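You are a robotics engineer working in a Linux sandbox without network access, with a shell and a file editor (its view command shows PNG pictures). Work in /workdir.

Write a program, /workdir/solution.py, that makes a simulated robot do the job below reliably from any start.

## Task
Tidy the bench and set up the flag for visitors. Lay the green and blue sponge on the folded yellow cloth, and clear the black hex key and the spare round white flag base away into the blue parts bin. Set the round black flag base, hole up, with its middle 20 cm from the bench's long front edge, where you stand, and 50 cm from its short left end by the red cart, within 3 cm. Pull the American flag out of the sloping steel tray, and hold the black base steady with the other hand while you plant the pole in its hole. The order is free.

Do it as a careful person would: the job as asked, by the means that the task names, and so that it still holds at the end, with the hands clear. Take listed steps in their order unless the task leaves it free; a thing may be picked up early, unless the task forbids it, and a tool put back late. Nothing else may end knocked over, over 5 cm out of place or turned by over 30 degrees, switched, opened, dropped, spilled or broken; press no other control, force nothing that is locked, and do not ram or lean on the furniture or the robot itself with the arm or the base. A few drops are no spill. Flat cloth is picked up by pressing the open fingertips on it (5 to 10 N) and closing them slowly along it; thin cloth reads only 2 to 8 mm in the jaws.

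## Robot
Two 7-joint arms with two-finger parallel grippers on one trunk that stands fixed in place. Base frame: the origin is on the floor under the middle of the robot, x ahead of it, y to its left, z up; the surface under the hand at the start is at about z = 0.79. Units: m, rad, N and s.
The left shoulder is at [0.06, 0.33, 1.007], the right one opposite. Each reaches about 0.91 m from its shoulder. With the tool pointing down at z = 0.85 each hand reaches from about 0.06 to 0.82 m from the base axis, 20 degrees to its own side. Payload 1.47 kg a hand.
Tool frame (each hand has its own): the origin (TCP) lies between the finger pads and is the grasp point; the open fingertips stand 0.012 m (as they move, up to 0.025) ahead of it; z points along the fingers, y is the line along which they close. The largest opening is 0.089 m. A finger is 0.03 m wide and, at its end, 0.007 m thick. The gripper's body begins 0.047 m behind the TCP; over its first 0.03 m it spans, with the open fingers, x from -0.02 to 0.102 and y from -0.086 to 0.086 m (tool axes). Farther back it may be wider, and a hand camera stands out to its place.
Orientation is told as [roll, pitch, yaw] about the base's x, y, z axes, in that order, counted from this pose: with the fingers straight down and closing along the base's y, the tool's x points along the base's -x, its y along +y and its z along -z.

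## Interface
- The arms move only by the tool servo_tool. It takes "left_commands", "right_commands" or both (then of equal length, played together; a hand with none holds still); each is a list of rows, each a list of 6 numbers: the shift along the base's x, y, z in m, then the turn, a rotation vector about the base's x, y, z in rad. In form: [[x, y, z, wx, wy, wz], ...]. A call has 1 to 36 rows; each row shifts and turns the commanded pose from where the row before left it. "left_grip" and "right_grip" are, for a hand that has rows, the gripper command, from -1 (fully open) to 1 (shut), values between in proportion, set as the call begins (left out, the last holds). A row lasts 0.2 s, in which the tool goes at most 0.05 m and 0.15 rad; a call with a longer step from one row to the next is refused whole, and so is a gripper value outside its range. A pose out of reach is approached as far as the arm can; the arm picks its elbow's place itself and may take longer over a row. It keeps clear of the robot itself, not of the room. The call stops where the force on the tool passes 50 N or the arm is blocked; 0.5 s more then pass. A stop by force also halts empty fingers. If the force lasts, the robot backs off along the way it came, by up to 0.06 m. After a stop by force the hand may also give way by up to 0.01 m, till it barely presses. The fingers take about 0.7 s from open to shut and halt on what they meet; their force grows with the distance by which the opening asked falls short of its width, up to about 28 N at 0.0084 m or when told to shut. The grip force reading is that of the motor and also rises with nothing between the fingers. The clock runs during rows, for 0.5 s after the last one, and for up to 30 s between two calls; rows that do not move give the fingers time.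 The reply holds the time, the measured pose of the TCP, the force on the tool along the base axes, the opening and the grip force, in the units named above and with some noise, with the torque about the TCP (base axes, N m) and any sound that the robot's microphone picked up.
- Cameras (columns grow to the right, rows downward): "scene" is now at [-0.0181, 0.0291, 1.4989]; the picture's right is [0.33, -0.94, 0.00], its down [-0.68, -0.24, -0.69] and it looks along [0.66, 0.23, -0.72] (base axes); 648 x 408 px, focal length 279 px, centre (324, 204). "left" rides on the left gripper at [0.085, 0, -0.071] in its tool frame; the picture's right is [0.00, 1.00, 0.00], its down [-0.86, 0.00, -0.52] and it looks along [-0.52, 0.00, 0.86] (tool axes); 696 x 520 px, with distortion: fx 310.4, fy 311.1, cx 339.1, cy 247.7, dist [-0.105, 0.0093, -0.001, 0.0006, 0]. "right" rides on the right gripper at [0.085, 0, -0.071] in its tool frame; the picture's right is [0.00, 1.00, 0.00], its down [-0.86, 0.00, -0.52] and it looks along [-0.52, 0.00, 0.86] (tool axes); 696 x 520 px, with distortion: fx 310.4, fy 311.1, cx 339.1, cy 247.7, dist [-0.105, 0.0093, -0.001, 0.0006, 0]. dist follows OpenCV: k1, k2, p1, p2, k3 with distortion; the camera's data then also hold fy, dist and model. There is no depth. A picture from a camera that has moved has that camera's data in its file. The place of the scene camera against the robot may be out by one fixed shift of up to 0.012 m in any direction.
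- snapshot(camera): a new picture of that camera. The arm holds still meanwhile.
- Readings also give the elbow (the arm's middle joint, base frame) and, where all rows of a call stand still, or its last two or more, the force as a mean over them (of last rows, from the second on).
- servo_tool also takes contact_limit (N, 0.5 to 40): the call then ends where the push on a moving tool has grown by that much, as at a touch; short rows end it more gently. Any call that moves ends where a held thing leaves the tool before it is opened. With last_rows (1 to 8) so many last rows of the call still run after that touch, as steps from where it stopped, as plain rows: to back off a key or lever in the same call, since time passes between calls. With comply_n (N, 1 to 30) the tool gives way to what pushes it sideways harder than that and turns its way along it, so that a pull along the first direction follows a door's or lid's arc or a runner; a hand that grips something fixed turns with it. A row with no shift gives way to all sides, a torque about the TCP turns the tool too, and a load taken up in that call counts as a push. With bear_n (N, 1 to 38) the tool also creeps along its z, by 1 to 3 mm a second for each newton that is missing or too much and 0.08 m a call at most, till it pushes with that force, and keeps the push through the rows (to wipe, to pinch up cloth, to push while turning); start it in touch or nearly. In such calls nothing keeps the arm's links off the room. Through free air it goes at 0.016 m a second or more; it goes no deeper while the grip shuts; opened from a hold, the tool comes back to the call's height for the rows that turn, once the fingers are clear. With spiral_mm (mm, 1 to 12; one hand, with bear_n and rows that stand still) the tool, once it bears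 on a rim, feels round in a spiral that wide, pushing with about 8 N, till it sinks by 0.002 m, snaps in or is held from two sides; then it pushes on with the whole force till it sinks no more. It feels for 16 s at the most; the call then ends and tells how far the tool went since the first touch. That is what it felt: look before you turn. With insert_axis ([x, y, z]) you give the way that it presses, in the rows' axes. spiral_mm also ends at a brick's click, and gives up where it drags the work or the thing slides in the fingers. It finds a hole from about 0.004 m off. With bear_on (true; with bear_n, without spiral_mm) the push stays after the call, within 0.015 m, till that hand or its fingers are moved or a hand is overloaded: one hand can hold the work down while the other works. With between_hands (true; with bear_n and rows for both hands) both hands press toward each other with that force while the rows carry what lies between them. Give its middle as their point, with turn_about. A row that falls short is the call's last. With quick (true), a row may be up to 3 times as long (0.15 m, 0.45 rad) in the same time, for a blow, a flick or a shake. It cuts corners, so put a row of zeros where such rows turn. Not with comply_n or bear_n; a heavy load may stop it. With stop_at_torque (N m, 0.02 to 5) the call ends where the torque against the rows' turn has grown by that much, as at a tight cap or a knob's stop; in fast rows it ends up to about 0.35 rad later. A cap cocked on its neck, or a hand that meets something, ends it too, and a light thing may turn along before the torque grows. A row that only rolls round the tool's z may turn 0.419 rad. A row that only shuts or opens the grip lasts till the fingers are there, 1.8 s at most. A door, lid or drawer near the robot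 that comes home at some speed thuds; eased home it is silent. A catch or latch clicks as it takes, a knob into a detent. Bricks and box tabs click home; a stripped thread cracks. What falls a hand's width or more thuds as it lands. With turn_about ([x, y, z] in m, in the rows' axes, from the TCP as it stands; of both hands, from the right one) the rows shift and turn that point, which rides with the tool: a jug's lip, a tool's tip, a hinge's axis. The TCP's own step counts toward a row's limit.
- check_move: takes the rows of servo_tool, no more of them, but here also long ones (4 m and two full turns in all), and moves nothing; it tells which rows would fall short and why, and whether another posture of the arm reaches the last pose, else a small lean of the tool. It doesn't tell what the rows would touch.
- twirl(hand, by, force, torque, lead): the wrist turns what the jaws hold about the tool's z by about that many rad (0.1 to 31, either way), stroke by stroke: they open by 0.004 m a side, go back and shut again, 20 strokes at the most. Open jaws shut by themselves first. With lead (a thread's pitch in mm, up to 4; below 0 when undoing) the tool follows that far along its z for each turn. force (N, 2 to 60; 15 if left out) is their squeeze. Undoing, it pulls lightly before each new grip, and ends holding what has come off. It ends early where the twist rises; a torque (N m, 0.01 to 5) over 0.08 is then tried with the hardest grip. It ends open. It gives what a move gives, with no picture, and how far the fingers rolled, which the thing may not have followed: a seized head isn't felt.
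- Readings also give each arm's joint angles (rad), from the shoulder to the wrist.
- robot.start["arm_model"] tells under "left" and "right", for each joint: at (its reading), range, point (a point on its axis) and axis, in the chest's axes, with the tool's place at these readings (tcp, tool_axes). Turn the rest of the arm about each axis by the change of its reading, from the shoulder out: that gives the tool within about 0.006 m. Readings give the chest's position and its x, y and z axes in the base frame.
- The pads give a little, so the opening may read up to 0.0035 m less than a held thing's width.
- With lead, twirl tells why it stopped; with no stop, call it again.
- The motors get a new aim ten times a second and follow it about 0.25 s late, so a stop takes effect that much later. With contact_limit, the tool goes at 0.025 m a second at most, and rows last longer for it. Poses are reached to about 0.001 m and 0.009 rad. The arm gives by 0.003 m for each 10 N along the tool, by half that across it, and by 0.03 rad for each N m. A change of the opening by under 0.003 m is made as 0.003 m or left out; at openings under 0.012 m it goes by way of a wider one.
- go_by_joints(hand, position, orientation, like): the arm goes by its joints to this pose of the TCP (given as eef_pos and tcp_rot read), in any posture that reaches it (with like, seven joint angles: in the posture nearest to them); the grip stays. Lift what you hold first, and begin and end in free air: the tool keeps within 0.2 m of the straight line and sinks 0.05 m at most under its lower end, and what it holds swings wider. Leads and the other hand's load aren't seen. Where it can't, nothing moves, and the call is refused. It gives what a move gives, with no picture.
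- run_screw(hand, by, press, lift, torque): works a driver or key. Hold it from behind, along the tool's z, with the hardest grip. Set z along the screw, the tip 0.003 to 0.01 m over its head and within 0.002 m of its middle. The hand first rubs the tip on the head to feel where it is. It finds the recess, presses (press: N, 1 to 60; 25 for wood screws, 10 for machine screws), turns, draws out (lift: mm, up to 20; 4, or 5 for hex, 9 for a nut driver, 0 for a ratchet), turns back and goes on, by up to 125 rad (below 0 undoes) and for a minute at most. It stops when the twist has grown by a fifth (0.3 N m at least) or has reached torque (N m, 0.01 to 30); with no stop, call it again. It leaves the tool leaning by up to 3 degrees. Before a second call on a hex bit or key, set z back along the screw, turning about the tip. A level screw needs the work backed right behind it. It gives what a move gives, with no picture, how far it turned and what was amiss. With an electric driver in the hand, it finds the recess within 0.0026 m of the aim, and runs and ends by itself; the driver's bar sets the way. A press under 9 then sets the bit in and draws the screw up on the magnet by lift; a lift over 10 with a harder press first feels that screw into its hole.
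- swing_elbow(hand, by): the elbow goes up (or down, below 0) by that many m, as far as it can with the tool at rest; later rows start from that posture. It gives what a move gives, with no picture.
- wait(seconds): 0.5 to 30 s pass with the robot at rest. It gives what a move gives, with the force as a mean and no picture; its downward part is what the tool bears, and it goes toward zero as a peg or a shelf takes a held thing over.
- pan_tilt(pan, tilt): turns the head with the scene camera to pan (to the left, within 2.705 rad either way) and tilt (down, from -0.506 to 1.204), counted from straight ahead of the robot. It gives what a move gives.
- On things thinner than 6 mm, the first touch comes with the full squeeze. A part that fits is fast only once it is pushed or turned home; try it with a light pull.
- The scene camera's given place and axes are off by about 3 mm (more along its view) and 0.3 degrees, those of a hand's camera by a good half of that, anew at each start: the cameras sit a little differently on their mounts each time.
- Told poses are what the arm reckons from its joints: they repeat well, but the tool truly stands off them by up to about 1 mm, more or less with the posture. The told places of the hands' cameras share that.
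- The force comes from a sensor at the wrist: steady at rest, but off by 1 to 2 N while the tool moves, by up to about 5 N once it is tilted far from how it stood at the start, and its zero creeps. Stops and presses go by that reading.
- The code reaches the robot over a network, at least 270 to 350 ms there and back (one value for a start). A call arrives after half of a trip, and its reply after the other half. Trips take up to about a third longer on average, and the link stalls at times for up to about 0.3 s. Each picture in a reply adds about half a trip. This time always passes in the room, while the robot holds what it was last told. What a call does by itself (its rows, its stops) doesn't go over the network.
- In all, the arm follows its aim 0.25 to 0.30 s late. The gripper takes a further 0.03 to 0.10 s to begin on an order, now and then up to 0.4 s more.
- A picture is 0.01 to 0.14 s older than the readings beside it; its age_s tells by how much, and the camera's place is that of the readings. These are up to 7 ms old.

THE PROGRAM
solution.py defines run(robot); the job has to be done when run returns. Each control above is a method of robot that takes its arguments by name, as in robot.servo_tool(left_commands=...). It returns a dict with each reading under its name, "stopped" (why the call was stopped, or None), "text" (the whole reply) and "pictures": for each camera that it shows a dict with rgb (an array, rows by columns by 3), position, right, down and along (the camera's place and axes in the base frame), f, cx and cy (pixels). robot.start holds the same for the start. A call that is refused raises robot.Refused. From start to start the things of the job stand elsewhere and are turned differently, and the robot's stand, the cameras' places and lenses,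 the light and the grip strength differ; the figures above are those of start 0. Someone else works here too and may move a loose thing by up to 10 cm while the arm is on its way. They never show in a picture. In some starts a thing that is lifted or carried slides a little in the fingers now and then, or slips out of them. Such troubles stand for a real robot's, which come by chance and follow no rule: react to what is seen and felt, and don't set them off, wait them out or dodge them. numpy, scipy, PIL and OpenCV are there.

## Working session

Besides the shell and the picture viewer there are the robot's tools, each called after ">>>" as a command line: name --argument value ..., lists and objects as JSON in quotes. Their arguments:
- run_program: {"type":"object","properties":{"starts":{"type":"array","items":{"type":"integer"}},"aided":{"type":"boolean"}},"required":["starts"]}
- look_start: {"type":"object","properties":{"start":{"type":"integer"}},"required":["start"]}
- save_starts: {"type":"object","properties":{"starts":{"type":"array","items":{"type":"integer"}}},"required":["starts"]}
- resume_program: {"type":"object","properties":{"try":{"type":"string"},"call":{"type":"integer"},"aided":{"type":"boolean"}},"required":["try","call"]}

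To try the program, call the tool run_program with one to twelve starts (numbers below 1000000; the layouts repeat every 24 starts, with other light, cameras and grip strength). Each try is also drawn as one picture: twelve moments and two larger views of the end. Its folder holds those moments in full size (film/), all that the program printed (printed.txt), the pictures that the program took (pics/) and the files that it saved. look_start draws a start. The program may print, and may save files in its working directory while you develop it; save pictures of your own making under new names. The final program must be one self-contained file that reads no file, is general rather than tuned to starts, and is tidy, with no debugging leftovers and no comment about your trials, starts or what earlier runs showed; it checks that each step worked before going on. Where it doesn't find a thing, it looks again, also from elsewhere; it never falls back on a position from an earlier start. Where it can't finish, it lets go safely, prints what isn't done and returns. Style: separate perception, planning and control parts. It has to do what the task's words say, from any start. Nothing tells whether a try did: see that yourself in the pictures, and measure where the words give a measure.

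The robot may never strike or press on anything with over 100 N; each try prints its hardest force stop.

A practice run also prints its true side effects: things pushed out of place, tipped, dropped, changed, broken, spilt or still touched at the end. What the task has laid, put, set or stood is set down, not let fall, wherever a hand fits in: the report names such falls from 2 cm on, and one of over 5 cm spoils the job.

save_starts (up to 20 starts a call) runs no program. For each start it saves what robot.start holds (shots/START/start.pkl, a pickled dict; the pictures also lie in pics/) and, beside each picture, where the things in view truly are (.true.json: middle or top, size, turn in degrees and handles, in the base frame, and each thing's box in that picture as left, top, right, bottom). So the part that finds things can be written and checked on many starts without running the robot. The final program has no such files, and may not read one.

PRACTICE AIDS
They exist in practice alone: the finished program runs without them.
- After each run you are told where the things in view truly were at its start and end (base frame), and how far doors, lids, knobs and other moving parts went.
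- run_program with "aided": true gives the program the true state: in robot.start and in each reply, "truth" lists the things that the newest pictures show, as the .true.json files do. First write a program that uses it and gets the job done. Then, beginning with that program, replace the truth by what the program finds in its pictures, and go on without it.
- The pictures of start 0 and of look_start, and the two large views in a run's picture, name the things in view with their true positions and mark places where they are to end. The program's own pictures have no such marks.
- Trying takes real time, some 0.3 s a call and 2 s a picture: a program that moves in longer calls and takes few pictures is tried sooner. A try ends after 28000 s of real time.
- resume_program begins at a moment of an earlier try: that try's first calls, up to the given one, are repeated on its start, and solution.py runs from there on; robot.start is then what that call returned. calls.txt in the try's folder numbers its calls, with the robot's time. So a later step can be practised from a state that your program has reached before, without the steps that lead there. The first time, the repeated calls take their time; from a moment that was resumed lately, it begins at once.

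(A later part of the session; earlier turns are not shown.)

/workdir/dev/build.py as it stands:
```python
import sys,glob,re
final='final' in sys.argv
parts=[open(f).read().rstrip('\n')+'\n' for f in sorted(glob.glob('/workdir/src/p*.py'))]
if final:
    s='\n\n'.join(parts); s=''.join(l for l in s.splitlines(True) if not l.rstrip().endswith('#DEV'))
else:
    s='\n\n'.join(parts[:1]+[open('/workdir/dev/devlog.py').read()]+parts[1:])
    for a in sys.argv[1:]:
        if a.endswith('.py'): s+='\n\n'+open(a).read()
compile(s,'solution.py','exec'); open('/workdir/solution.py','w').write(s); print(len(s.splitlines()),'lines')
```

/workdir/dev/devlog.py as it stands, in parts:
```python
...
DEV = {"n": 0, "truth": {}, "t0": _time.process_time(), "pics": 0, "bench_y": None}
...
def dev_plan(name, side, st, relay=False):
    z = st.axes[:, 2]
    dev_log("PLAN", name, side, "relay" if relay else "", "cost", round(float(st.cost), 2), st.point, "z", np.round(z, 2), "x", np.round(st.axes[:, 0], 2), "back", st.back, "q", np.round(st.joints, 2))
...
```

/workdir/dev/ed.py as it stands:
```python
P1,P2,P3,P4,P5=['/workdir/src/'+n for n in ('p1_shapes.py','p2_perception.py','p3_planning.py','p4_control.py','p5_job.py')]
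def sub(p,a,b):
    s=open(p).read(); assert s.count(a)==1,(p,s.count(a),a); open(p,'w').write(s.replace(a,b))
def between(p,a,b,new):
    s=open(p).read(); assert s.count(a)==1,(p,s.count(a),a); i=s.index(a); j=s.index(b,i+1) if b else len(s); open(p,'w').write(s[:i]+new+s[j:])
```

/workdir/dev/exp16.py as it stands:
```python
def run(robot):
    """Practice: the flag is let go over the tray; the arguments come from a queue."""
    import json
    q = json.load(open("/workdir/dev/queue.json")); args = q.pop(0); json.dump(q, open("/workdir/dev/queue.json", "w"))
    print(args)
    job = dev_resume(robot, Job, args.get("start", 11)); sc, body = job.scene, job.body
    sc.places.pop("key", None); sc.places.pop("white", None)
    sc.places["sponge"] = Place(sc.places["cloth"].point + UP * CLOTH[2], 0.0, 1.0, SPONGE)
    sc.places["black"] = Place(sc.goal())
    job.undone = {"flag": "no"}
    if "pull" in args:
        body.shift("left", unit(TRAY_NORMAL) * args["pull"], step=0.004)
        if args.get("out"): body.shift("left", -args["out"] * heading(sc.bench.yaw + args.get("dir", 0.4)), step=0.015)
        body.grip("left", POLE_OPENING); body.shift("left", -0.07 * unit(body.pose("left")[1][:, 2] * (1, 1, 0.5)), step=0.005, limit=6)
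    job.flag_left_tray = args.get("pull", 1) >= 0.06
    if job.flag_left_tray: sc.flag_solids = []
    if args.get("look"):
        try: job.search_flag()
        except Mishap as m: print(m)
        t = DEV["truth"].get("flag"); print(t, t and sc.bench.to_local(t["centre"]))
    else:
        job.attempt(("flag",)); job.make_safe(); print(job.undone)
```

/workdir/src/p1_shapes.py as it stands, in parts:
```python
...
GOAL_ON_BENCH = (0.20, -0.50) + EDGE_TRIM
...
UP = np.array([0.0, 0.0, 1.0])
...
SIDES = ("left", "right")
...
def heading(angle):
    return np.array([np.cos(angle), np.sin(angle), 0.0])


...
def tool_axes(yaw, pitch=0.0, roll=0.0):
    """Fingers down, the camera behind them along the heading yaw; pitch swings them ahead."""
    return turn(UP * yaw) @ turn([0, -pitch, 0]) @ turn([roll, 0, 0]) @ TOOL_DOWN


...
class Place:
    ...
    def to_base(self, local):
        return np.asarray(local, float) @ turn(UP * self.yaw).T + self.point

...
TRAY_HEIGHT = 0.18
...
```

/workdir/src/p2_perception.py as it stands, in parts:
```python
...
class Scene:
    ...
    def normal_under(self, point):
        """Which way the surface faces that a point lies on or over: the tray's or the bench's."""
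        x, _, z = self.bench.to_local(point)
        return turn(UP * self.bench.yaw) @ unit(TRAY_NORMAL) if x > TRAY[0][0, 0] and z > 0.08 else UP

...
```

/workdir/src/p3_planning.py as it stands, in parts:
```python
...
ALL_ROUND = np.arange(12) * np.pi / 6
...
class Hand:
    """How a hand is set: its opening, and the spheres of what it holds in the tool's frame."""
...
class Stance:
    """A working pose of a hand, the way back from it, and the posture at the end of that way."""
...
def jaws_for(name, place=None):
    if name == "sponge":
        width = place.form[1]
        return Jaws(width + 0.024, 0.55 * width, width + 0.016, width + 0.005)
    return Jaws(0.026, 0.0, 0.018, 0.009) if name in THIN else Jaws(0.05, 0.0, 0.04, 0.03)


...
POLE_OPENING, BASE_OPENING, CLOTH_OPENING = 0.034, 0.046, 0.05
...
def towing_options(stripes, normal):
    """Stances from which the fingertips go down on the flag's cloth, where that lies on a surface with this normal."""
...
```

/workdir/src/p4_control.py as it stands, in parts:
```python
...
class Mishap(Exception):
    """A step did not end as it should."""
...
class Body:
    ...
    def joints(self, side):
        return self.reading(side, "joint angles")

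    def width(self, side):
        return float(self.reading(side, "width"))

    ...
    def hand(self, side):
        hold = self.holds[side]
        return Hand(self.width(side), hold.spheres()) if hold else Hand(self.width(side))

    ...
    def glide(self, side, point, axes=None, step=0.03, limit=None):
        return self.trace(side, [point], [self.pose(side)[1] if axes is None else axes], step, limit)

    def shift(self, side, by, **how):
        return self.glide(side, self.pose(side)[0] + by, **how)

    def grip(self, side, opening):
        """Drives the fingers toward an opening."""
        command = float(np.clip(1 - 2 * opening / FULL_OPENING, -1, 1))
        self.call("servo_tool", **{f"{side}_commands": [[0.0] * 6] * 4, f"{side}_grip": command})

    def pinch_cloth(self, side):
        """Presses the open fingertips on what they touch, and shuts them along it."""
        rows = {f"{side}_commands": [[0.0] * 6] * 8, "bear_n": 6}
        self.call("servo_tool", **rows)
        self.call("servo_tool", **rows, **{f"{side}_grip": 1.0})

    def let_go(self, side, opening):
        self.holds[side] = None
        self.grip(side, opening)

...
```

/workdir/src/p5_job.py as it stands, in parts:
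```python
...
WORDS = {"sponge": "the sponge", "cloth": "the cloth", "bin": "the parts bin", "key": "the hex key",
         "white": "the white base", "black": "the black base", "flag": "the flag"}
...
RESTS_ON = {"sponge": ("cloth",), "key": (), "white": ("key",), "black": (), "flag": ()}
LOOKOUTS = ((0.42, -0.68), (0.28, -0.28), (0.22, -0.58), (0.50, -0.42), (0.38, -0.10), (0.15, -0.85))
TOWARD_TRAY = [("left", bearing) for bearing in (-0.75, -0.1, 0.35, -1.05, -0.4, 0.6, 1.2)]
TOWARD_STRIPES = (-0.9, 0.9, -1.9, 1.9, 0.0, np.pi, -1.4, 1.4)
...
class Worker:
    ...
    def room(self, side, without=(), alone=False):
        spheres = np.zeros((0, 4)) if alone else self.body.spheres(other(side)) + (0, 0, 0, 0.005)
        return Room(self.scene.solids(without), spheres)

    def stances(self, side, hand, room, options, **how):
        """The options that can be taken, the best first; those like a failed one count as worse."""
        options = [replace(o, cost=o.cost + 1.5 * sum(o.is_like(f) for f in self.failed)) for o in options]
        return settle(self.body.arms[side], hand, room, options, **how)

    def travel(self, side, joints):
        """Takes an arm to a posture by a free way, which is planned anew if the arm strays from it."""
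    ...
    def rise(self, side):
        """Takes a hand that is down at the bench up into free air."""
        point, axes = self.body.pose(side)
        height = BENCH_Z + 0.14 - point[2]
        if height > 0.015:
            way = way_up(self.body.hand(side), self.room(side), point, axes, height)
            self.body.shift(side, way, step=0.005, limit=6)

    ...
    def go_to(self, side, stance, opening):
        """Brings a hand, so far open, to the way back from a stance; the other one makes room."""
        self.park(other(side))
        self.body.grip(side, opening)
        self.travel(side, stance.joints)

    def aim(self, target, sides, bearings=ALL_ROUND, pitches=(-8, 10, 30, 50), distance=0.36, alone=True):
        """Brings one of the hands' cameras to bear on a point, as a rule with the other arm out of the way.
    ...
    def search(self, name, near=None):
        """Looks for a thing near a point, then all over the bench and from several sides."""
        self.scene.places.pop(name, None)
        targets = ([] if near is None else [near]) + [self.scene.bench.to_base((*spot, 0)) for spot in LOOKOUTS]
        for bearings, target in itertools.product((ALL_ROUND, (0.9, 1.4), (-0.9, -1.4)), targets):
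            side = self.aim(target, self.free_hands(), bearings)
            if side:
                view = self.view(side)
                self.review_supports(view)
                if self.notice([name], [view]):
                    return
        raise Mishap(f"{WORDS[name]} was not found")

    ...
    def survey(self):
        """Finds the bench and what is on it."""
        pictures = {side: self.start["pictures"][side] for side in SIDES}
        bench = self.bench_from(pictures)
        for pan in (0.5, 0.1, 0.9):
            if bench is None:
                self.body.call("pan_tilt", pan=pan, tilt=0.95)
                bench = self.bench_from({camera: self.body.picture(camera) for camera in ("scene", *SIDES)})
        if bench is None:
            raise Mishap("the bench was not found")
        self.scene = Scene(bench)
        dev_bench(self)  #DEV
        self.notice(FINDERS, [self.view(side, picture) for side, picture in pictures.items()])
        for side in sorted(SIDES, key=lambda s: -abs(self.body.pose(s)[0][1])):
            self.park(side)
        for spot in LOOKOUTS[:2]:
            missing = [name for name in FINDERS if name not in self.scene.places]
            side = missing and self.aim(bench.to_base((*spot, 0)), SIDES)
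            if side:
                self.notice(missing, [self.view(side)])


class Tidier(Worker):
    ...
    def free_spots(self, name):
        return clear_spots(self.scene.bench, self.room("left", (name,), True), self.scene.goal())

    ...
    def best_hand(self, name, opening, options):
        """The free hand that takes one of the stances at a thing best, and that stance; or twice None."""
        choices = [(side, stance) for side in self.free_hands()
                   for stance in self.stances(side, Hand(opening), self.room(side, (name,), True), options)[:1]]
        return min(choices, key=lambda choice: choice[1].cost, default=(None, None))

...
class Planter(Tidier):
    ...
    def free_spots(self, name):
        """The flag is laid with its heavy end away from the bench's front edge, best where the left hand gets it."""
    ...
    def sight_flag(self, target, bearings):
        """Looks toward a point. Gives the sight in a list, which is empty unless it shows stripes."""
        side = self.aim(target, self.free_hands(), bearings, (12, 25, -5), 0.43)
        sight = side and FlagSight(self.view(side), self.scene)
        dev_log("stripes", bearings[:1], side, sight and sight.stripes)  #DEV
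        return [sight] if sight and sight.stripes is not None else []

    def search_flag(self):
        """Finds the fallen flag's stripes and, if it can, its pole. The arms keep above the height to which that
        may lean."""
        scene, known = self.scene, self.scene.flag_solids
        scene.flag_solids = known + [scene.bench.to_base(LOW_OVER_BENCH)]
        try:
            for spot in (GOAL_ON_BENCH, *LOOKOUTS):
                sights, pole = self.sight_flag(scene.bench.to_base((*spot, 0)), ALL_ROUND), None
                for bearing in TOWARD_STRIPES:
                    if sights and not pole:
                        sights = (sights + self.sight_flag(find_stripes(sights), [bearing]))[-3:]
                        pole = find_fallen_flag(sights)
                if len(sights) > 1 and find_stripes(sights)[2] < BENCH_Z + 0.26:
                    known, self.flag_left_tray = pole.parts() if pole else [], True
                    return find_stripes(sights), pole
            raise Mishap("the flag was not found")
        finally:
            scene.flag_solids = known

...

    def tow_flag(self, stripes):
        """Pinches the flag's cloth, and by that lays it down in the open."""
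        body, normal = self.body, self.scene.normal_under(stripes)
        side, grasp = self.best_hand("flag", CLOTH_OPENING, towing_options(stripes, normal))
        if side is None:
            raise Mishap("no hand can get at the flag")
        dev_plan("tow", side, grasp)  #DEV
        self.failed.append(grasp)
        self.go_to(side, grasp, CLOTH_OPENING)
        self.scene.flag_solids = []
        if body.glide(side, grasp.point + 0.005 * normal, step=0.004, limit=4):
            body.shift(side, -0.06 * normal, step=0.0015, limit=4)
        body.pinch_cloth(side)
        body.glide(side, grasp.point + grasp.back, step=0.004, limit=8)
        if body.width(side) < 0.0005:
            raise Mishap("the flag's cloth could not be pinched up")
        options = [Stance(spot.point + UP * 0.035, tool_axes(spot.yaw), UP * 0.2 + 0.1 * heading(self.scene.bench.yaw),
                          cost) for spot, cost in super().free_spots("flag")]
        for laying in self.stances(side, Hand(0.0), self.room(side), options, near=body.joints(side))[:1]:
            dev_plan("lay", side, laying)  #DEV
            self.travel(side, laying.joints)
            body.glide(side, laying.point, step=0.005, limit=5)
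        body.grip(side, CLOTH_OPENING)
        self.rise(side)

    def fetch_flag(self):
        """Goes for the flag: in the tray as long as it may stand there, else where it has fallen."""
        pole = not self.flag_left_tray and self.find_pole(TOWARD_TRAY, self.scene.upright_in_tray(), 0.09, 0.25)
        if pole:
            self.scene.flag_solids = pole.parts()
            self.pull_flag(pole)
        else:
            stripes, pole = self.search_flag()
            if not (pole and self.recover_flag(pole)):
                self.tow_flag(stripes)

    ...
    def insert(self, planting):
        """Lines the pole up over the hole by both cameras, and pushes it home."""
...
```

```bash
cd /workdir; d=$(ls -d runs/057*); grep -vE "fallen fit|None None|snap" $d/log.txt | sed -E 's/ x \[[^]]*\] back \[[^]]*\]//' | cut -c1-230 | head -120
```

```text
[  0] PRINT {'pull': 0.035}
[  0] seen bin [ 0.3155 -0.0882  0.79  ] yaw 307 q 0.96 None 
[  0] seen cloth [0.3955 0.3491 0.79  ] yaw 60 q 0.93 None 
[  0] seen block [ 0.5784 -0.2578  0.79  ] yaw 1 q 0.86 None 
[  0] seen scale [ 0.7733 -0.2297  0.79  ] yaw 0 q 0.90 None 
[  0] seen sponge [ 0.5734 -0.1589  0.79  ] yaw 13 q 0.95 (0.089, 0.06, 0.032) 
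[  0] seen white [0.6079 0.3297 0.79  ] yaw 0 q 0.91 None 
[  0] seen black [0.5602 0.0837 0.79  ] yaw 0 q 1.00 None 
[  0] seen key [0.6462 0.0257 0.79  ] yaw 299 q 0.96 1 
[  1]    wait r {'seconds': 0.5} p [ 0.3305 -0.5702  1.1572] w 0.018 gf 0.2 F [-0.2  0.  -0.4] t 281.9 cpu 6  
[  2]    servo l  p [0.7194 0.2326 1.0886] w 0.0047 gf 25.6 F [ 0.6 -0.3 -1.3] t 284.7 cpu 6  
[  3]    servo l {'left_grip': 0.24} p [0.7192 0.2326 1.0879] w 0.0338 gf 0.0 F [ 0.6 -0.3 -1.3] t 286.6 cpu 6  
[  4]    servo l {'contact_limit': 6} p [0.6557 0.2311 1.1183] w 0.0338 gf 0.0 F [ 0.6 -0.3 -1.1] t 290.5 cpu 6  
[  5]    go_by l  p [0.5335 0.3224 1.248 ] w 0.0338 gf 0.1 F [ 0.6 -0.1 -1.1] t 294.1 cpu 6  
[  6]    go_by l  p [0.6263 0.3397 1.1281] w 0.0338 gf 0.1 F [-0.1  0.2 -1.2] t 297.4 cpu 6  
[  7] pole line rival 0.0011 0.0029 0.03 seen 0.115 off 0.0019 slope -0.118
[  8]    go_by l  p [0.5748 0.2512 1.1057] w 0.0338 gf 0.0 F [ 0.5 -0.2 -1.2] t 300.4 cpu 6  
[  9] pole line rival 0.0 0.0053 0.05 seen 0.115 off 0.0713 slope -0.252
[ 10]    go_by l  p [0.5944 0.1821 1.1283] w 0.0338 gf 0.1 F [ 1.1 -0.6 -1.2] t 307.2 cpu 7  
[ 11] pole line rival 0.0 0.0041 0.04 seen 0.115 off -0.0451 slope -0.256
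[ 12]    go_by l  p [0.5974 0.2944 1.1276] w 0.0338 gf 0.0 F [ 0.3 -0.1 -1.2] t 313.4 cpu 7  
[ 13] pole line rival 0.0 -0.0008 -0.01 seen 0.115 off -0.009 slope 0.194
[ 14]    go_by l  p [0.582  0.1698 1.0816] w 0.0338 gf 0.1 F [ 0.2  0.  -0.7] t 317.4 cpu 7  
[ 15]    go_by l  p [0.6121 0.1479 1.1286] w 0.0338 gf 0.1 F [ 1.1 -0.4 -1.1] t 320.7 cpu 7  
[ 16] pole line rival 0.0 -0.0017 -0.01 seen 0.115 off 0.0315 slope 0.218
[ 17]    go_by l  p [0.3295 0.5702 1.157 ] w 0.0338 gf 0.1 F [-0.3  0.3  0.1] t 324.6 cpu 8  
[ 18]    go_by r  p [ 0.5312 -0.1414  1.0982] w 0.018 gf 0.1 F [ 0.4  0.1 -0.6] t 328.1 cpu 8  
[ 19] stripes [0.] right [0.7111 0.295  0.97  ]
[ 20]    go_by r  p [ 0.3305 -0.5695  1.1567] w 0.018 gf 0.0 F [-0.1 -0.1 -0.4] t 332.9 cpu 8  
[ 21]    go_by l  p [0.5854 0.4536 1.2396] w 0.0338 gf 0.0 F [-0.1  0.  -0.8] t 336.3 cpu 8  
[ 22] stripes [-0.9] left [0.7414 0.4126 0.97  ]
[ 23]    go_by l  p [0.5118 0.3492 1.2711] w 0.0338 gf 0.0 F [ 0.3  0.  -0.6] t 341.2 cpu 9  
[ 24]    go_by l  p [0.6261 0.2387 1.2046] w 0.0338 gf 0.2 F [ 0.6  0.2 -0.7] t 344.5 cpu 9  
[ 25] stripes [0.9] left [0.7428 0.3638 0.97  ]
[ 25] pole fallen [0.6718 0.4479 0.8233] [-0.2694 -0.6803  0.6816] centre [0.6343 0.3533 0.918 ] truth ([0.78, 0.388, 0.928], 103) [0.465, -0.018, 0.797]
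[ 25] pole fallen [0.6718 0.4479 0.8233] [-0.2694 -0.6803  0.6816] centre [0.6343 0.3533 0.918 ] truth ([0.78, 0.388, 0.928], 103) [0.465, -0.018, 0.797]
[ 25] pole fallen [0.6718 0.4479 0.8233] [-0.2694 -0.6803  0.6816] centre [0.6343 0.3533 0.918 ] truth ([0.78, 0.388, 0.928], 103) [0.465, -0.018, 0.797]
[ 26]    go_by l  p [0.4895 0.3309 1.285 ] w 0.0338 gf 0.1 F [ 0.4 -0.1 -0.9] t 349.8 cpu 10  
[ 27]    go_by l  p [0.555  0.3956 1.2023] w 0.0338 gf 0.0 F [ 0.3 -0.3 -0.9] t 353.8 cpu 10  
[ 28] stripes [0.0] left [0.7287 0.3961 0.97  ]
[ 28] PLAN tow left  cost 2.49 [0.7717 0.4086 0.9763] z [ 0.27 -0.1  -0.96] q [-0.18  0.57  0.02  0.99  0.14  1.33  0.37]
[ 29]    servo l {'left_grip': -0.12} p [0.555  0.3957 1.2024] w 0.05 gf 0.2 F [ 0.4 -0.1 -1. ] t 360.7 cpu 15  
[ 30]    go_by l  p [0.7337 0.4155 1.0881] w 0.05 gf 0.0 F [ 0.4  0.2 -0.5] t 364.6 cpu 15  
[ 31]    servo l {'contact_limit': 4} p [0.771  0.4097 0.9811] w 0.05 gf 0.0 F [ 0.1  0.  -0.5] t 371.4 cpu 15  
[ 32]    servo l {'contact_limit': 4} p [0.7718 0.401  0.9486] w 0.05 gf 0.8 F [0.2 0.  0.5] t 377.8 cpu 15 STOP stopped in row 28 (left hand): the force on the tool changed by as much as was asked; the commanded pose now lies on 
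[ 33]    servo l {'bear_n': 6} p [0.7735 0.4017 0.9482] w 0.0504 gf 0.9 F [-0.7  1.3  5.9] t 380.4 cpu 15  
[ 34]    servo l {'bear_n': 6, 'left_grip': 1.0} p [0.771  0.4084 0.99  ] w 0.0029 gf 5.1 F [-7.4  0.7  4.3] t 383.1 cpu 15 STOP stopped in row 1 (left hand): the force on the tool passed its limit at 50 N (the readings are from a
[ 35]    servo l {'contact_limit': 8} p [0.7579 0.4097 1.0209] w 0.0007 gf 0.1 F [ 0.5  0.  -0.6] t 385.9 cpu 15 STOP stopped in row 10 (left hand): the held thing left the tool; the commanded pose is now the measured one 
[ 35] PLAN lay left  cost 0.79 [0.5483 0.0971 0.825 ] z [ 0.  0. -1.] q [ 0.27  0.61  0.18  1.03 -0.1   1.51  0.43]
[ 36]    go_by l  p [0.6458 0.3205 1.1799] w 0.0007 gf 0.0 F [ 0.  -0.3 -0.3] t 388.0 cpu 15  
[ 37]    go_by l  p [0.6482 0.0973 1.0252] w 0.0007 gf 0.0 F [-0.1 -0.1  0. ] t 389.5 cpu 15  
[ 38]    servo l {'contact_limit': 5} p [0.5691 0.0962 0.8667] w 0.0 gf 23.0 F [0.  0.1 0. ] t 397.6 cpu 15  
[ 39]    servo l {'contact_limit': 5} p [0.5492 0.0963 0.8272] w 0.0 gf 23.1 F [0.  0.1 0. ] t 400.4 cpu 15  
[ 40]    servo l {'left_grip': -0.12} p [0.5492 0.0964 0.8274] w 0.0504 gf 0.0 F [-0.1  0.1  0. ] t 402.6 cpu 15  
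[ 41]    servo l {'contact_limit': 6} p [0.5492 0.097  0.93  ] w 0.0504 gf 0.0 F [0.3 0.2 0. ] t 407.8 cpu 15  
[ 42]    go_by l  p [0.5319 0.0976 1.0979] w 0.0504 gf 0.1 F [-0.4  0.2  0.2] t 410.2 cpu 15  
[ 43] stripes [0.] left None
[ 44]    go_by l  p [0.3307 0.5695 1.1576] w 0.0504 gf 0.0 F [ 0.2 -0.1 -0.2] t 415.1 cpu 16  
[ 45]    go_by r  p [ 0.6089 -0.0734  1.098 ] w 0.018 gf 0.2 F [ 0.5  0.2 -0.5] t 418.1 cpu 16  
[ 46] stripes [0.] right None
[ 47]    go_by r  p [ 0.3301 -0.5696  1.1569] w 0.018 gf 0.0 F [ 0.8  0.4 -0.6] t 422.7 cpu 17  
[ 48]    go_by l  p [0.6085 0.3249 1.0976] w 0.0504 gf 0.1 F [-0.2  0.2 -0.5] t 425.1 cpu 17  
[ 49] stripes [0.] left None
[ 50]    go_by l  p [0.5467 0.0277 1.0982] w 0.0504 gf 0.0 F [-0.1  0.4  0. ] t 429.0 cpu 18  
[ 51] stripes [0.] left None
[ 52]    go_by l  p [0.6575 0.2439 1.0597] w 0.0504 gf 0.0 F [ 0.3  0.9 -0.1] t 432.0 cpu 19  
[ 53] stripes [0.] left None
[ 54]    go_by l  p [0.5712 0.5079 1.0984] w 0.0504 gf 0.1 F [-0.1  0.5 -0.2] t 435.3 cpu 20  
[ 55] stripes [0.] left [0.766  0.4281 0.97  ]
[ 56]    go_by l  p [0.6884 0.3301 1.1649] w 0.0504 gf 0.0 F [ 0.6  0.1 -0.5] t 442.8 cpu 21  
[ 57] stripes [0.9] left [0.7532 0.4183 0.97  ]
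[ 58]    go_by l  p [0.5559 0.4231 1.2368] w 0.0504 gf 0.0 F [ 0.8 -0.1 -1. ] t 450.7 cpu 21  
[ 59] stripes [0.0] left [0.7516 0.4159 0.97  ]
[ 59] PLAN tow left  cost 1.15 [0.7587 0.4271 0.9941] z [ 0.27 -0.1  -0.96] q [-0.21  0.54  0.01  0.98  0.15  1.37  0.34]
[ 60]    servo l {'left_grip': -0.12} p [0.5561 0.4231 1.2368] w 0.0504 gf 0.0 F [ 0.6 -0.3 -1.2] t 458.3 cpu 26  
[ 61]    go_by l  p [0.7208 0.4349 1.1067] w 0.0504 gf 0.1 F [ 0.6  0.3 -0.5] t 462.1 cpu 26  
[ 62]    servo l {'contact_limit': 4} p [0.7582 0.4287 0.9991] w 0.0504 gf 0.4 F [ 0.3 -0.2 -0.8] t 468.9 cpu 26  
[ 63]    servo l {'contact_limit': 4} p [0.755  0.4253 0.9732] w 0.0511 gf 3.2 F [-6.9  1.9 -1.3] t 473.3 cpu 27 STOP stopped in row 18 (left hand): the force on the tool changed by as much as was asked; the commanded pose now lie
[ 64]    servo l {'bear_n': 6} p [0.7583 0.4245 0.9665] w 0.0515 gf 3.1 F [-6.8  2.5  0.9] t 475.9 cpu 27  
[ 65]    servo l {'bear_n': 6, 'left_grip': 1.0} p [0.7476 0.4319 0.9618] w 0.0353 gf 27.8 F [-33.3   5.2  -2.8] t 478.6 cpu 27  
[ 66]    servo l {'contact_limit': 8} p [0.741  0.4334 0.9589] w 0.0338 gf 27.9 F [-16.1  -1.5   0.3] t 480.4 cpu 27 STOP stopped in row 4 (left hand): the force on the tool changed by as much as was asked; the commanded pose now 
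[ 66] PLAN lay left  cost 0.81 [0.5483 0.0971 0.825 ] z [ 0.  0. -1.] q [ 0.27  0.61  0.19  1.03 -0.11  1.51  0.43]
[ 67]    go_by l  p [0.7185 0.3963 1.0028] w 0.0184 gf 3.5 F [-1.5 -1.1  4.5] t 482.3 cpu 27 STOP stopped (left hand): the force on the tool passed its limit at 58 N (the readings are from after the stop); the commanded pose is no
[ 67] PRINT With the flag: the left arm was stopped on its way.
[ 68]    go_by r  p [ 0.3302 -0.5696  1.1571] w 0.018 gf 0.1 F [ 0.5  0.2 -0.3] t 484.3 cpu 27  
[ 69]    go_by l  p [0.6624 0.2472 1.0295] w 0.0 gf 20.6 F [-1.8 -1.9 -1.2] t 486.1 cpu 27 STOP stopped (left hand): the held thing left the tool; the commanded pose is now the measured one 
[ 69] PRINT With the flag: the left arm was stopped on its way.
[ 70]    servo l {'left_grip': 0.55} p [0.6636 0.2468 1.0369] w 0.0202 gf 0.0 F [ 0.   0.1 -0.3] t 488.2 cpu 27  
[ 71]    go_by l  p [0.5321 0.0978 1.0971] w 0.0202 gf 0.1 F [-0.1  0.2 -0.1] t 491.0 cpu 28  
[ 72] stripes [0.] left None
[ 73]    go_by l  p [0.3296 0.5708 1.1563] w 0.0202 gf 0.0 F [ 0.3 -0.1  0. ] t 495.4 cpu 29  
[ 74]    go_by r  p [ 0.6084 -0.0751  1.0984] w 0.018 gf 0.1 F [ 0.7 -0.1 -0.8] t 499.1 cpu 29  
[ 75] stripes [0.] right None
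[ 76]    go_by r  p [ 0.3302 -0.5695  1.1573] w 0.018 gf 0.0 F [ 0.5 -0.2 -0.7] t 504.5 cpu 30  
[ 77]    go_by l  p [0.607  0.3271 1.0973] w 0.0202 gf 0.0 F [-0.3 -0.1  0. ] t 507.6 cpu 30  
[ 78] stripes [0.] left [0.7089 0.3684 0.97  ]
[ 79]    go_by l  p [0.6312 0.4661 1.1653] w 0.0202 gf 0.1 F [-0.1 -0.2 -0.6] t 512.0 cpu 31  
[ 80] stripes [-0.9] left [0.7153 0.4048 0.97  ]
[ 81]    go_by l  p [0.6045 0.2079 1.1987] w 0.0202 gf 0.1 F [ 1.  -0.4 -0.5] t 519.7 cpu 31  
[ 82] stripes [0.9] left [0.7126 0.4092 0.97  ]
[ 83]    go_by l  p [0.504  0.3909 1.2484] w 0.0202 gf 0.1 F [ 0.5 -0.2 -1.1] t 527.8 cpu 32  
[ 84] stripes [0.0] left [0.7135 0.407  0.97  ]
[ 84] PLAN tow left  cost 0.83 [0.7126 0.4084 0.9801] z [ 0.27 -0.4  -0.88] q [-0.36  0.57  0.05  1.03  0.46  1.42  2.3 ]
[ 85]    servo l {'left_grip': -0.12} p [0.5042 0.3906 1.2484] w 0.05 gf 0.0 F [ 0.7 -0.5 -0.9] t 536.0 cpu 38  
[ 86]    go_by l  p [0.7126 0.4376 1.0872] w 0.05 gf 0.0 F [ 0.2 -0.2 -0.7] t 539.0 cpu 38  
[ 87]    servo l {'contact_limit': 4} p [0.7124 0.4115 0.9905] w 0.05 gf 0.0 F [-0.4  0.   2.2] t 545.6 cpu 38 STOP stopped in row 27 (left hand): the force on the tool changed by as much as was asked; the commanded pose now lies 
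[ 88]    servo l {'bear_n': 6} p [0.7139 0.4113 0.9884] w 0.0504 gf 1.5 F [-0.4  1.9  4.7] t 548.1 cpu 38  
[ 89]    servo l {'bear_n': 6, 'left_grip': 1.0} p [0.7161 0.406  0.9844] w 0.0 gf 22.6 F [-5.3  0.2 10.3] t 551.1 cpu 38  
[ 90]    servo l {'contact_limit': 8} p [0.7142 0.4357 1.0784] w 0.0 gf 22.7 F [ 0.3 -0.3 -0.4] t 557.5 cpu 38  
[ 90] PRINT With the flag: the flag's cloth could not be pinched up.
[ 91]    servo l {'left_grip': 0.55} p [0.7143 0.4355 1.0786] w 0.0202 gf 0.0 F [ 0.2  0.  -0.4] t 559.4 cpu 38  
[ 92]    go_by l  p [0.4636 0.1161 1.099 ] w 0.0202 gf 0.0 F [ 0.  -0.2  0.2] t 562.7 cpu 38  
[ 93] stripes [0.] left None
[ 94]    go_by l  p [0.3297 0.5703 1.1575] w 0.0202 gf 0.0 F [ 0.7 -0.4  0. ] t 568.5 cpu 39  
[ 95]    go_by r  p [ 0.6087 -0.0738  1.099 ] w 0.018 gf 0.1 F [ 0.1  0.3 -0.5] t 571.4 cpu 39  
[ 96] stripes [0.] right None
[ 97]    go_by r  p [ 0.3302 -0.5695  1.1566] w 0.018 gf 0.0 F [0.3 0.3 0.1] t 575.8 cpu 40  
[ 98]    go_by l  p [0.6082 0.3246 1.0981] w 0.0202 gf 0.0 F [ 0.3 -0.3  0.3] t 578.1 cpu 40  
[ 99] stripes [0.] left None
[100]    go_by l  p [0.5468 0.0272 1.0981] w 0.0202 gf 0.2 F [ 0.2 -0.1  0. ] t 582.3 cpu 41  
```

View /workdir/runs/057_start107/film.png

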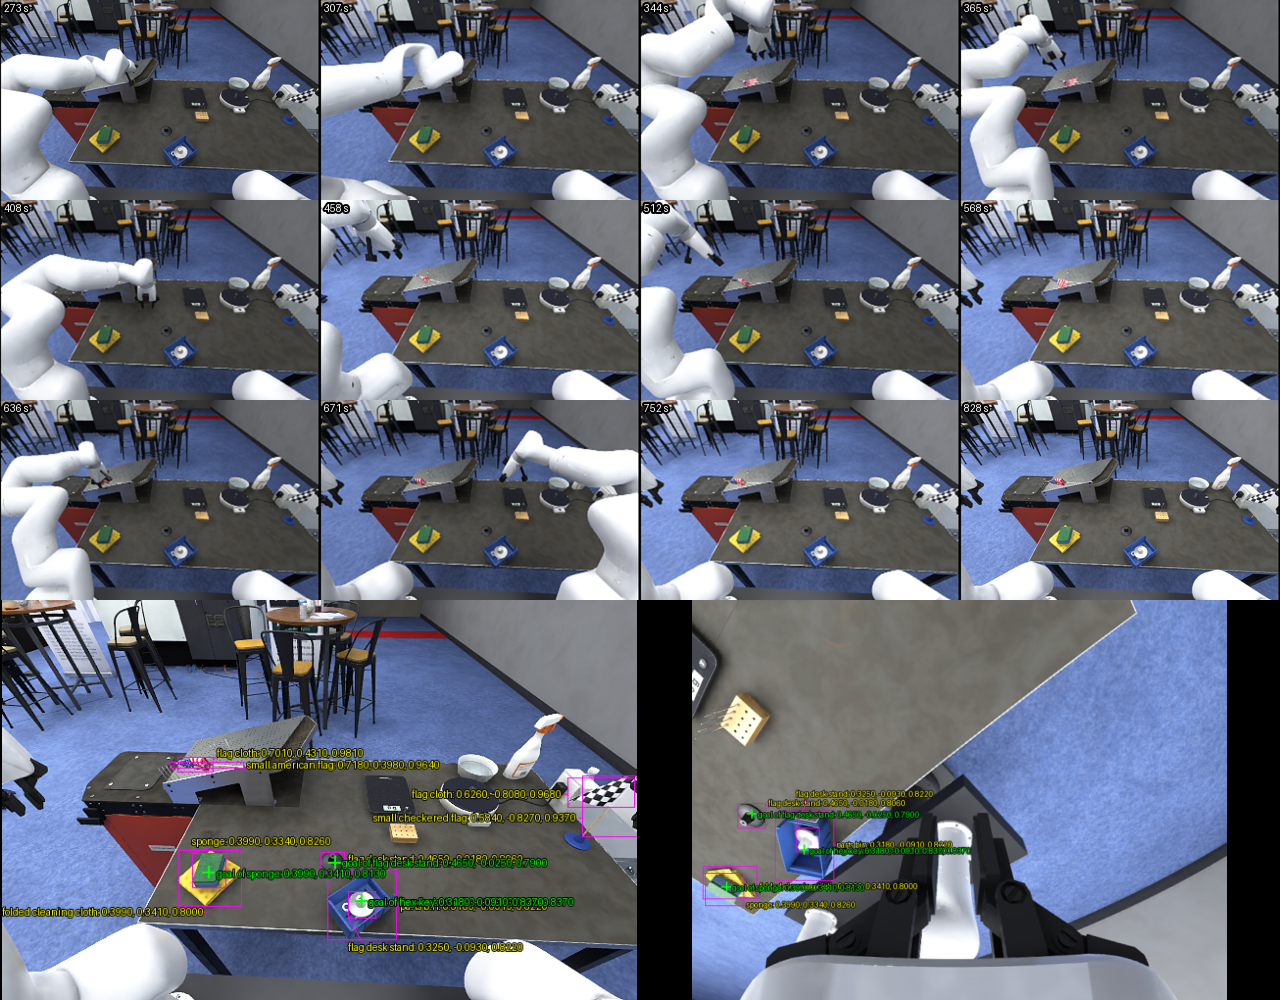

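```bash
cd /workdir; d=$(ls -d runs/057*); grep -vE "fallen fit|None None|snap|go_by" $d/log.txt | sed -E 's/ x \[[^]]*\] back \[[^]]*\]//' | cut -c1-200 | sed -n '72,125p'; grep -n "^class FlagSight" -A95 src/p2_perception.py
```

```text
[ 96] stripes [0.] right None
[ 99] stripes [0.] left None
[101] stripes [0.] left None
[103] stripes [0.] left None
[105] stripes [0.] left [0.7018 0.4421 0.97  ]
[107] stripes [-0.9] left [0.709  0.4293 0.97  ]
[109] stripes [0.9] left [0.7106 0.4121 0.97  ]
[111] stripes [0.0] left [0.7068 0.4213 0.97  ]
[111] PLAN tow left  cost 1.02 [0.7176 0.4282 0.9862] z [ 0.15  0.01 -0.99] q [-0.14  0.53  0.    0.98  0.01  1.48 -2.22]
[112]    servo l {'left_grip': -0.12} p [0.5165 0.4262 1.2257] w 0.05 gf 0.0 F [ 0.8 -0.4 -0.7] t 616.8 cpu 51  
[114]    servo l {'contact_limit': 4} p [0.7184 0.4313 0.9924] w 0.05 gf 0.1 F [ 0.5 -0.4  0. ] t 630.2 cpu 51  
[115]    servo l {'contact_limit': 4} p [0.7193 0.4211 0.9581] w 0.05 gf 0.2 F [1.6 0.1 0.5] t 636.5 cpu 51 STOP stopped in row 26 (left hand): the force on the tool changed by as much as was asked; t
[116]    servo l {'bear_n': 6} p [0.72   0.4208 0.9536] w 0.0508 gf 2.1 F [-2.8 -1.2  6.3] t 639.1 cpu 51  
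[117]    servo l {'bear_n': 6, 'left_grip': 1.0} p [0.7152 0.4259 0.9594] w 0.0238 gf 26.4 F [-10.9   1.7   6.8] t 642.3 cpu 51  
[118]    servo l {'contact_limit': 8} p [0.7183 0.4251 0.9674] w 0.0205 gf 23.5 F [4.5 0.1 1.6] t 644.3 cpu 51 STOP stopped in row 5 (left hand): the force on the tool changed by as much as was asked;
[118] PLAN lay left  cost 0.8 [0.5483 0.0971 0.825 ] z [ 0.  0. -1.] q [ 0.25  0.61  0.22  1.03 -0.12  1.51 -2.18]
[119] PRINT With the flag: the left arm was stopped on its way.
[120]    servo l {'left_grip': 0.55} p [0.6901 0.317  1.0461] w 0.0202 gf 0.1 F [ 0.5 -0.4 -0.1] t 648.3 cpu 52  
[123] stripes [0.] right None
[125] stripes [0.] right None
[127] stripes [0.] right None
[129] stripes [0.] right None
[131] stripes [0.] right None
[134] stripes [0.] left None
[137] stripes [0.] right None
[137] PRINT With the flag: the flag was not found.
[139] stripes [0.] right None
[141] stripes [0.] right None
[143] stripes [0.] right None
[145] stripes [0.] right None
[147] stripes [0.] right None
[150] stripes [0.] left None
[153] stripes [0.] right None
[153] PRINT With the flag: the flag was not found.
[155] stripes [0.] right None
[157] stripes [0.] right None
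[159] stripes [0.] right None
[161] stripes [0.] right None
[163] stripes [0.] right None
[166] stripes [0.] left None
[169] stripes [0.] right None
[169] PRINT With the flag: the flag was not found.
[171] stripes [0.] right None
[173] stripes [0.] right None
[175] stripes [0.] right None
[177] stripes [0.] right None
[179] stripes [0.] right None
[182] stripes [0.] left None
[185] stripes [0.] right None
[185] PRINT With the flag: the flag was not found.
[187] stripes [0.] right None
[189] stripes [0.] right None
[191] stripes [0.] right None
[193] stripes [0.] right None
599:class FlagSight:
600-    """What a view shows of the fallen flag: its stripes, and off the tray its gold top and thin pale lines."""
601-
602-    def __init__(self, view, scene):
603-        bench, past_tray = scene.bench, view.behind(scene.tray)
604-        sheet = self.sheet = Sheet.level(view, widen(work_area(bench), 0.2), BENCH_Z + 0.03, 0.0015)
605-        striped, clear = stripiness(sheet), sheet.clear & past_tray.sample(sheet.points)[1]
606-        weakest_colour = sheet.light - (sheet.red + sheet.blue) / 3 + np.minimum(np.minimum(sheet.red, sheet.blue), 0)
607-        bench_edge = sheet.over(bench, -0.008) & ~sheet.over(bench, 0.008)
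608-        pale = narrow_peaks(weakest_colour, 11) * ((striped < 0.1) & (np.abs(sheet.red) < 0.25) & ~bench_edge)
609-        gold = narrow_peaks(ramp(-sheet.blue, 0.4, 0.7) * (np.abs(sheet.red - 0.31) < 0.28), 17)
610-        self.marks = [np.where(clear, mark, np.nan) for mark in (
611-            ramp(pale, 0.1, 0.35), cv2.dilate(gold, square(4)), cv2.dilate(ramp(striped, 0.1, 0.2), square(31)))]
612-        self.stripes, self.lines = None, []
613-        for middle in sheet.blobs(striped > 0.15, 0.0006)[:1]:
614-            crests = (pale > 0.2) & (pale > 0.8 * cv2.dilate(pale, square(3))) & clear
615-            self.lines = self.planes_along(crests & within(around(middle, 0.3), sheet.points))
616-            self.stripes = middle if past_tray.sees(middle) else view.cast(middle, BENCH_Z + TRAY_HEIGHT)
617-
618-    def planes_along(self, crests):
619-        """The planes through the camera that hold the longest straight runs of these cells."""
620-        sheet, planes = self.sheet, []
621-        runs = cv2.HoughLinesP(crests.astype(np.uint8), 1, np.pi / 360, 20, minLineLength=25, maxLineGap=12)
622-        ends = [] if runs is None else sheet.corner + runs.reshape(-1, 2, 2)[..., ::-1] * sheet.step @ sheet.axes
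623-        cells = sheet.points[crests]
624-        for a, b in sorted(ends, key=lambda pair: -np.linalg.norm(pair[0] - pair[1])):
625-            if all(np.abs(np.array([a, b]) @ plane[:3] + plane[3]).max() > 0.004 for plane in planes):
626-                offsets, along = cells - (a + b) / 2, unit(b - a)
627-                near = cells[(np.abs(offsets @ np.cross(UP, along)) < 0.004)
628-                             & (np.abs(offsets @ along) < np.linalg.norm(b - a) / 2 + 0.01)]
629-                middle = near.mean(0)
630-                along = np.linalg.svd(near - middle, full_matrices=False)[2][0]
631-                planes.append(plane_through(sheet.view.position, middle, middle + along))
632-        return planes[:20]
633-
634-    def rate(self, line, stations):
635-        """How well the flag fits, with its stations begun at each point of a line that is spaced like them."""
636-        spots = self.sheet.view.cast(line, self.sheet.corner[2])[:, :2]
637-        pale, gold, striped = (sliding_window_view(self.sheet.read(mark, spots), len(stations)) for mark in self.marks)
638-        bare = mean_seen(pale[:, (stations > 0) & (stations < POLE_BARE)], 30)
639-        beyond = mean_seen(pale[:, stations < -0.003], 4)
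640-        top = mean_seen(gold[:, stations > POLE_LENGTH - 0.021], 4)
641-        cloth = mean_seen(striped[:, (stations > POLE_BARE) & (stations < POLE_BARE + 0.05)], 8)
642-        return (bare + 0.5 * top - 0.4 * beyond) * (0.4 + 0.6 * cloth)
643-
644-
645-def find_stripes(sights):
646-    """Where the lines of sight to the stripes meet."""
647-    return nearest_in([plane_through(sight.sheet.view.position, sight.stripes, sight.stripes + aside)
648-                       for sight in sights for aside in np.eye(3)[:2]], sights[0].stripes)
649-
650-
651-def find_fallen_flag(sights):
652-    """The pole, at any slope, that fits two or more sights best; None unless it fits them well."""
653-    stripes, stations = find_stripes(sights), np.arange(-0.021, POLE_LENGTH, 0.003)
654-    best, pole = 0.0, None
655-    for one, two in itertools.combinations(sights, 2):
656-        for a, b, sign in itertools.product(one.lines, two.lines, (1, -1)):
657-            middle, axis = nearest_in([a, b], stripes), sign * unit(np.cross(a[:3], b[:3]) + 1e-9)
658-            if abs(a[:3] @ b[:3]) > 0.95 or np.linalg.norm(middle - stripes) > 0.14 or axis[2] < -0.45:
659-                continue
660-            line = middle + np.arange(-0.36, 0.22, 0.003)[:, None] * axis
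661-            scores = sum(sight.rate(line, stations) for sight in sights)
662-            tips = line[:len(scores)] - stations[0] * axis
663-            lowest = tips[:, 2] + min(axis[2] * POLE_LENGTH, 0) - BENCH_Z
664-            scores *= (lowest > -0.012) & (lowest < 0.06)
665-            if scores.max() > best:
666-                aside = unit(np.cross(UP, axis))
667-                best, pole = scores.max(), Pole(tips[np.argmax(scores)], axis,
668-                                                aside if aside @ (stripes - middle) > 0 else -aside)
669-    dev_log("fallen fit", len(sights), round(float(best), 2), [len(s.lines) for s in sights]); pole and dev_pole("fallen", pole)  #DEV
670-    return pole if best > 1.9 + 0.2 * len(sights) else None
671-
672-
673-SPONGE_FORMS = (SPONGE, (SPONGE[0], SPONGE[2], SPONGE[1]), (SPONGE[1], SPONGE[2], SPONGE[0]))
674-FINDERS = {
675-    "bin": ColouredFinder(is_blue, bin_votes, {None: BIN_WALLS + [block((0.14, 0.09, 0.005))]},
676-                          0.004, np.arange(24) * np.pi / 12, 0.72),
677-    "cloth": ColouredFinder(is_yellow, cloth_votes, {None: PARTS["cloth"]}, 0.003, np.arange(6) * np.pi / 12, 0.65),
678-    "block": ColouredFinder(is_wood, plain_votes(is_wood), {None: PARTS["block"][:1]}, 0.002, (-0.2, 0, 0.2), 0.45),
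679-    "scale": ColouredFinder(is_slate, plain_votes(is_slate), {None: PARTS["scale"]}, 0.012, (-0.15, 0, 0.15), 0.68),
680-    "sponge": ColouredFinder(is_sponge, sponge_votes, {form: [block(form)] for form in SPONGE_FORMS},
681-                             0.0012, np.arange(12) * np.pi / 12, 0.8),
682-    "white": DiscFinder(whiteness, 0.4, 0.7),
683-    "black": DiscFinder(darkness, 0.14, 0.6),
684-    "key": KeyFinder()}
685-
686-
687-def best_of(places):
688-    return max(filter(None, places), key=lambda place: place.quality, default=None)
689-
690-
691-class Scene:
692-    """What is known of the bench and of the things on it."""
693-
694-    def __init__(self, bench):
```

```bash
cd /workdir; cat > /tmp/e.py <<'EOF'
import sys; sys.path.insert(0,'/workdir/dev')
from ed import *
between(P4,'    def pinch_cloth(self, side):','    def let_go(','')
between(P5,'    def tow_flag(self, stripes):','    def fetch_flag(','''    def pinch_flag(self, stripes):
        """Pinches the flag's cloth and lifts it. Tells with which hand."""
        body, normal = self.body, self.scene.normal_under(stripes)
        side, grasp = self.best_hand("flag", CLOTH_OPENING, towing_options(stripes, normal))
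        if side is None:
            raise Mishap("no hand can get at the flag")
        dev_plan("tow", side, grasp)  #DEV
        self.failed.append(grasp)
        self.go_to(side, grasp, CLOTH_OPENING)
        self.scene.flag_solids = []
        if body.glide(side, grasp.point + 0.005 * normal, step=0.004, limit=4):
            body.shift(side, -0.06 * normal, step=0.0015, limit=4)
        body.grip(side, 0.0)
        if (body.width(side) < jaws_for("flag").widest
                and body.glide(side, grasp.point + grasp.back, step=0.004, limit=8) and body.width(side) > 0.0008):
            return side
        body.grip(side, CLOTH_OPENING)
        body.glide(side, grasp.point + grasp.back, step=0.004, limit=8)
        raise Mishap("the flag's cloth could not be pinched up")

    def tow_flag(self, stripes):
        """Takes the flag by its cloth, and lays it down in the open."""
        body, side, back = self.body, self.pinch_flag(stripes), UP * 0.2 + 0.1 * heading(self.scene.bench.yaw)
        options = [Stance(spot.point + UP * 0.035, tool_axes(spot.yaw), back, cost)
                   for spot, cost in super().free_spots("flag")]
        for laying in self.stances(side, Hand(0.0), self.room(side), options, near=body.joints(side))[:1]:
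            dev_plan("lay", side, laying)  #DEV
            self.travel(side, laying.joints)
            body.glide(side, laying.point, step=0.005, limit=5)
        body.grip(side, CLOTH_OPENING)
        self.rise(side)

''')
sub(P5,'''LOOKOUTS = ((0.42, -0.68), (0.28, -0.28), (0.22, -0.58), (0.50, -0.42), (0.38, -0.10), (0.15, -0.85))
''','''LOOKOUTS = [(0.42, -0.68, 0), (0.28, -0.28, 0), (0.22, -0.58, 0), (0.50, -0.42, 0), (0.38, -0.10, 0), (0.15, -0.85, 0)]
FLAG_LOOKOUTS = [(*GOAL_ON_BENCH, 0), *LOOKOUTS, (0.48, -0.14, TRAY_HEIGHT)]
SIDES_TO_LOOK_FROM = (ALL_ROUND, (0.9, 1.4), (-0.9, -1.4))
''')
sub(P5,'''[self.scene.bench.to_base((*spot, 0)) for spot in LOOKOUTS]
        for bearings, target in itertools.product((ALL_ROUND, (0.9, 1.4), (-0.9, -1.4)), targets):''','''[self.scene.bench.to_base(spot) for spot in LOOKOUTS]
        for bearings, target in itertools.product(SIDES_TO_LOOK_FROM, targets):''')
sub(P5,'self.aim(bench.to_base((*spot, 0)), SIDES)','self.aim(bench.to_base(spot), SIDES)')
sub(P5,'''            for spot in (GOAL_ON_BENCH, *LOOKOUTS):
                sights, pole = self.sight_flag(scene.bench.to_base((*spot, 0)), ALL_ROUND), None
''','''            for bearings, spot in itertools.product(SIDES_TO_LOOK_FROM, FLAG_LOOKOUTS):
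                sights, pole = self.sight_flag(scene.bench.to_base(spot), bearings), None
''')
sub(P5,'''            raise Mishap("the flag was not found")''','''            raise Lost("the flag was not found")''')
sub(P5,'''        raise Mishap(f"{WORDS[name]} was not found")''','''        raise Mishap(f"{WORDS[name]} was not found")''')
EOF
sed -i 's/raise Lost(/raise Mishap(/' /tmp/e.py; python3 /tmp/e.py; grep -n "LOOKOUTS" dev/*.py | head; python3 dev/build.py dev/exp16.py; cat dev/queue.json
```

```text
2752 lines
[{"pull": 0.06}, {"pull": 0.06, "out": 0.025}, {"pull": 0.06, "out": 0.07, "dir": 0}]
```

>>> resume_program --try "044_start107" --call 105 --aided true

```text
start 107: the program ran to its end; ended at 589 s after 115 calls; force stops 0; side effects: none; picture: runs/058_start107/film.png
truly, at the start (base frame, m): sponge middle [0.572, -0.157, 0.806]; folded cleaning cloth middle [0.4, 0.344, 0.8], turned 58.0 degrees; flag desk stand middle [0.562, 0.082, 0.806], turned 74.0 degrees; demo bench top [0.64, -0.21, 0.79], turned -90.0 degrees; small american flag middle [0.728, 0.232, 1.081], turned 124.0 degrees; black stand's hole top [0.562, 0.082, 0.797], turned 74.0 degrees; flag desk stand middle [0.607, 0.329, 0.806], turned 50.0 degrees; parts bin middle [0.318, -0.091, 0.822], turned 37.0 degrees; hex key middle [0.662, 0.03, 0.792], turned -61.0 degrees
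truly, at the end (base frame, m): sponge middle [0.399, 0.334, 0.826]; folded cleaning cloth middle [0.399, 0.341, 0.8], turned 58.0 degrees; flag desk stand middle [0.462, -0.02, 0.806], turned 26.0 degrees; demo bench top [0.64, -0.21, 0.79], turned -90.0 degrees; small american flag middle [0.464, -0.014, 0.937], turned 121.0 degrees; black stand's hole top [0.462, -0.02, 0.797], turned 26.0 degrees; flag desk stand middle [0.325, -0.093, 0.822], turned -68.0 degrees; parts bin middle [0.318, -0.091, 0.822], turned 37.0 degrees; hex key middle [0.334, -0.085, 0.796], turned -54.0 degrees; small checkered flag middle [0.584, -0.827, 0.937], turned 90.0 degrees; flag cloth middle [0.626, -0.808, 0.968], its own corners [[0.585, -0.823, 0.949], [0.66, -0.785, 0.889], [0.667, -0.873, 0.94], [0.588, -0.82, 1.05]], 37% lying open
truly, parts that move: kitchen scale tare button slides from 0 (shut) to 2 (open) mm: -0 at the start, -0 to -0 on the way, -0 at the end
{'pull': 0.06}
With the flag: the left hand lost what it held.
{}
```

>>> resume_program --try "044_start107" --call 105 --aided true

```text
start 107: the program ran to its end; ended at 605 s after 118 calls; force stops 0; side effects: none; picture: runs/059_start107/film.png
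truly, at the start (base frame, m): sponge middle [0.572, -0.157, 0.806]; folded cleaning cloth middle [0.4, 0.344, 0.8], turned 58.0 degrees; flag desk stand middle [0.562, 0.082, 0.806], turned 74.0 degrees; demo bench top [0.64, -0.21, 0.79], turned -90.0 degrees; small american flag middle [0.728, 0.232, 1.081], turned 124.0 degrees; black stand's hole top [0.562, 0.082, 0.797], turned 74.0 degrees; flag desk stand middle [0.607, 0.329, 0.806], turned 50.0 degrees; parts bin middle [0.318, -0.091, 0.822], turned 37.0 degrees; hex key middle [0.662, 0.03, 0.792], turned -61.0 degrees
truly, at the end (base frame, m): sponge middle [0.399, 0.334, 0.826]; folded cleaning cloth middle [0.399, 0.341, 0.8], turned 58.0 degrees; flag desk stand middle [0.463, -0.018, 0.806], turned 38.0 degrees; demo bench top [0.64, -0.21, 0.79], turned -90.0 degrees; small american flag middle [0.463, -0.012, 0.937], turned -129.0 degrees; black stand's hole top [0.463, -0.018, 0.797], turned 38.0 degrees; flag desk stand middle [0.325, -0.093, 0.822], turned -68.0 degrees; parts bin middle [0.318, -0.091, 0.822], turned 37.0 degrees; hex key middle [0.334, -0.085, 0.796], turned -54.0 degrees; small checkered flag middle [0.584, -0.827, 0.937], turned 90.0 degrees; flag cloth middle [0.626, -0.808, 0.968], its own corners [[0.585, -0.823, 0.949], [0.66, -0.785, 0.889], [0.667, -0.873, 0.94], [0.588, -0.82, 1.05]], 37% lying open
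truly, parts that move: kitchen scale tare button slides from 0 (shut) to 2 (open) mm: -0 at the start, -0 to -0 on the way, -0 at the end
{'pull': 0.06, 'out': 0.025}
With the flag: the flag's cloth could not be pinched up.
{}
```

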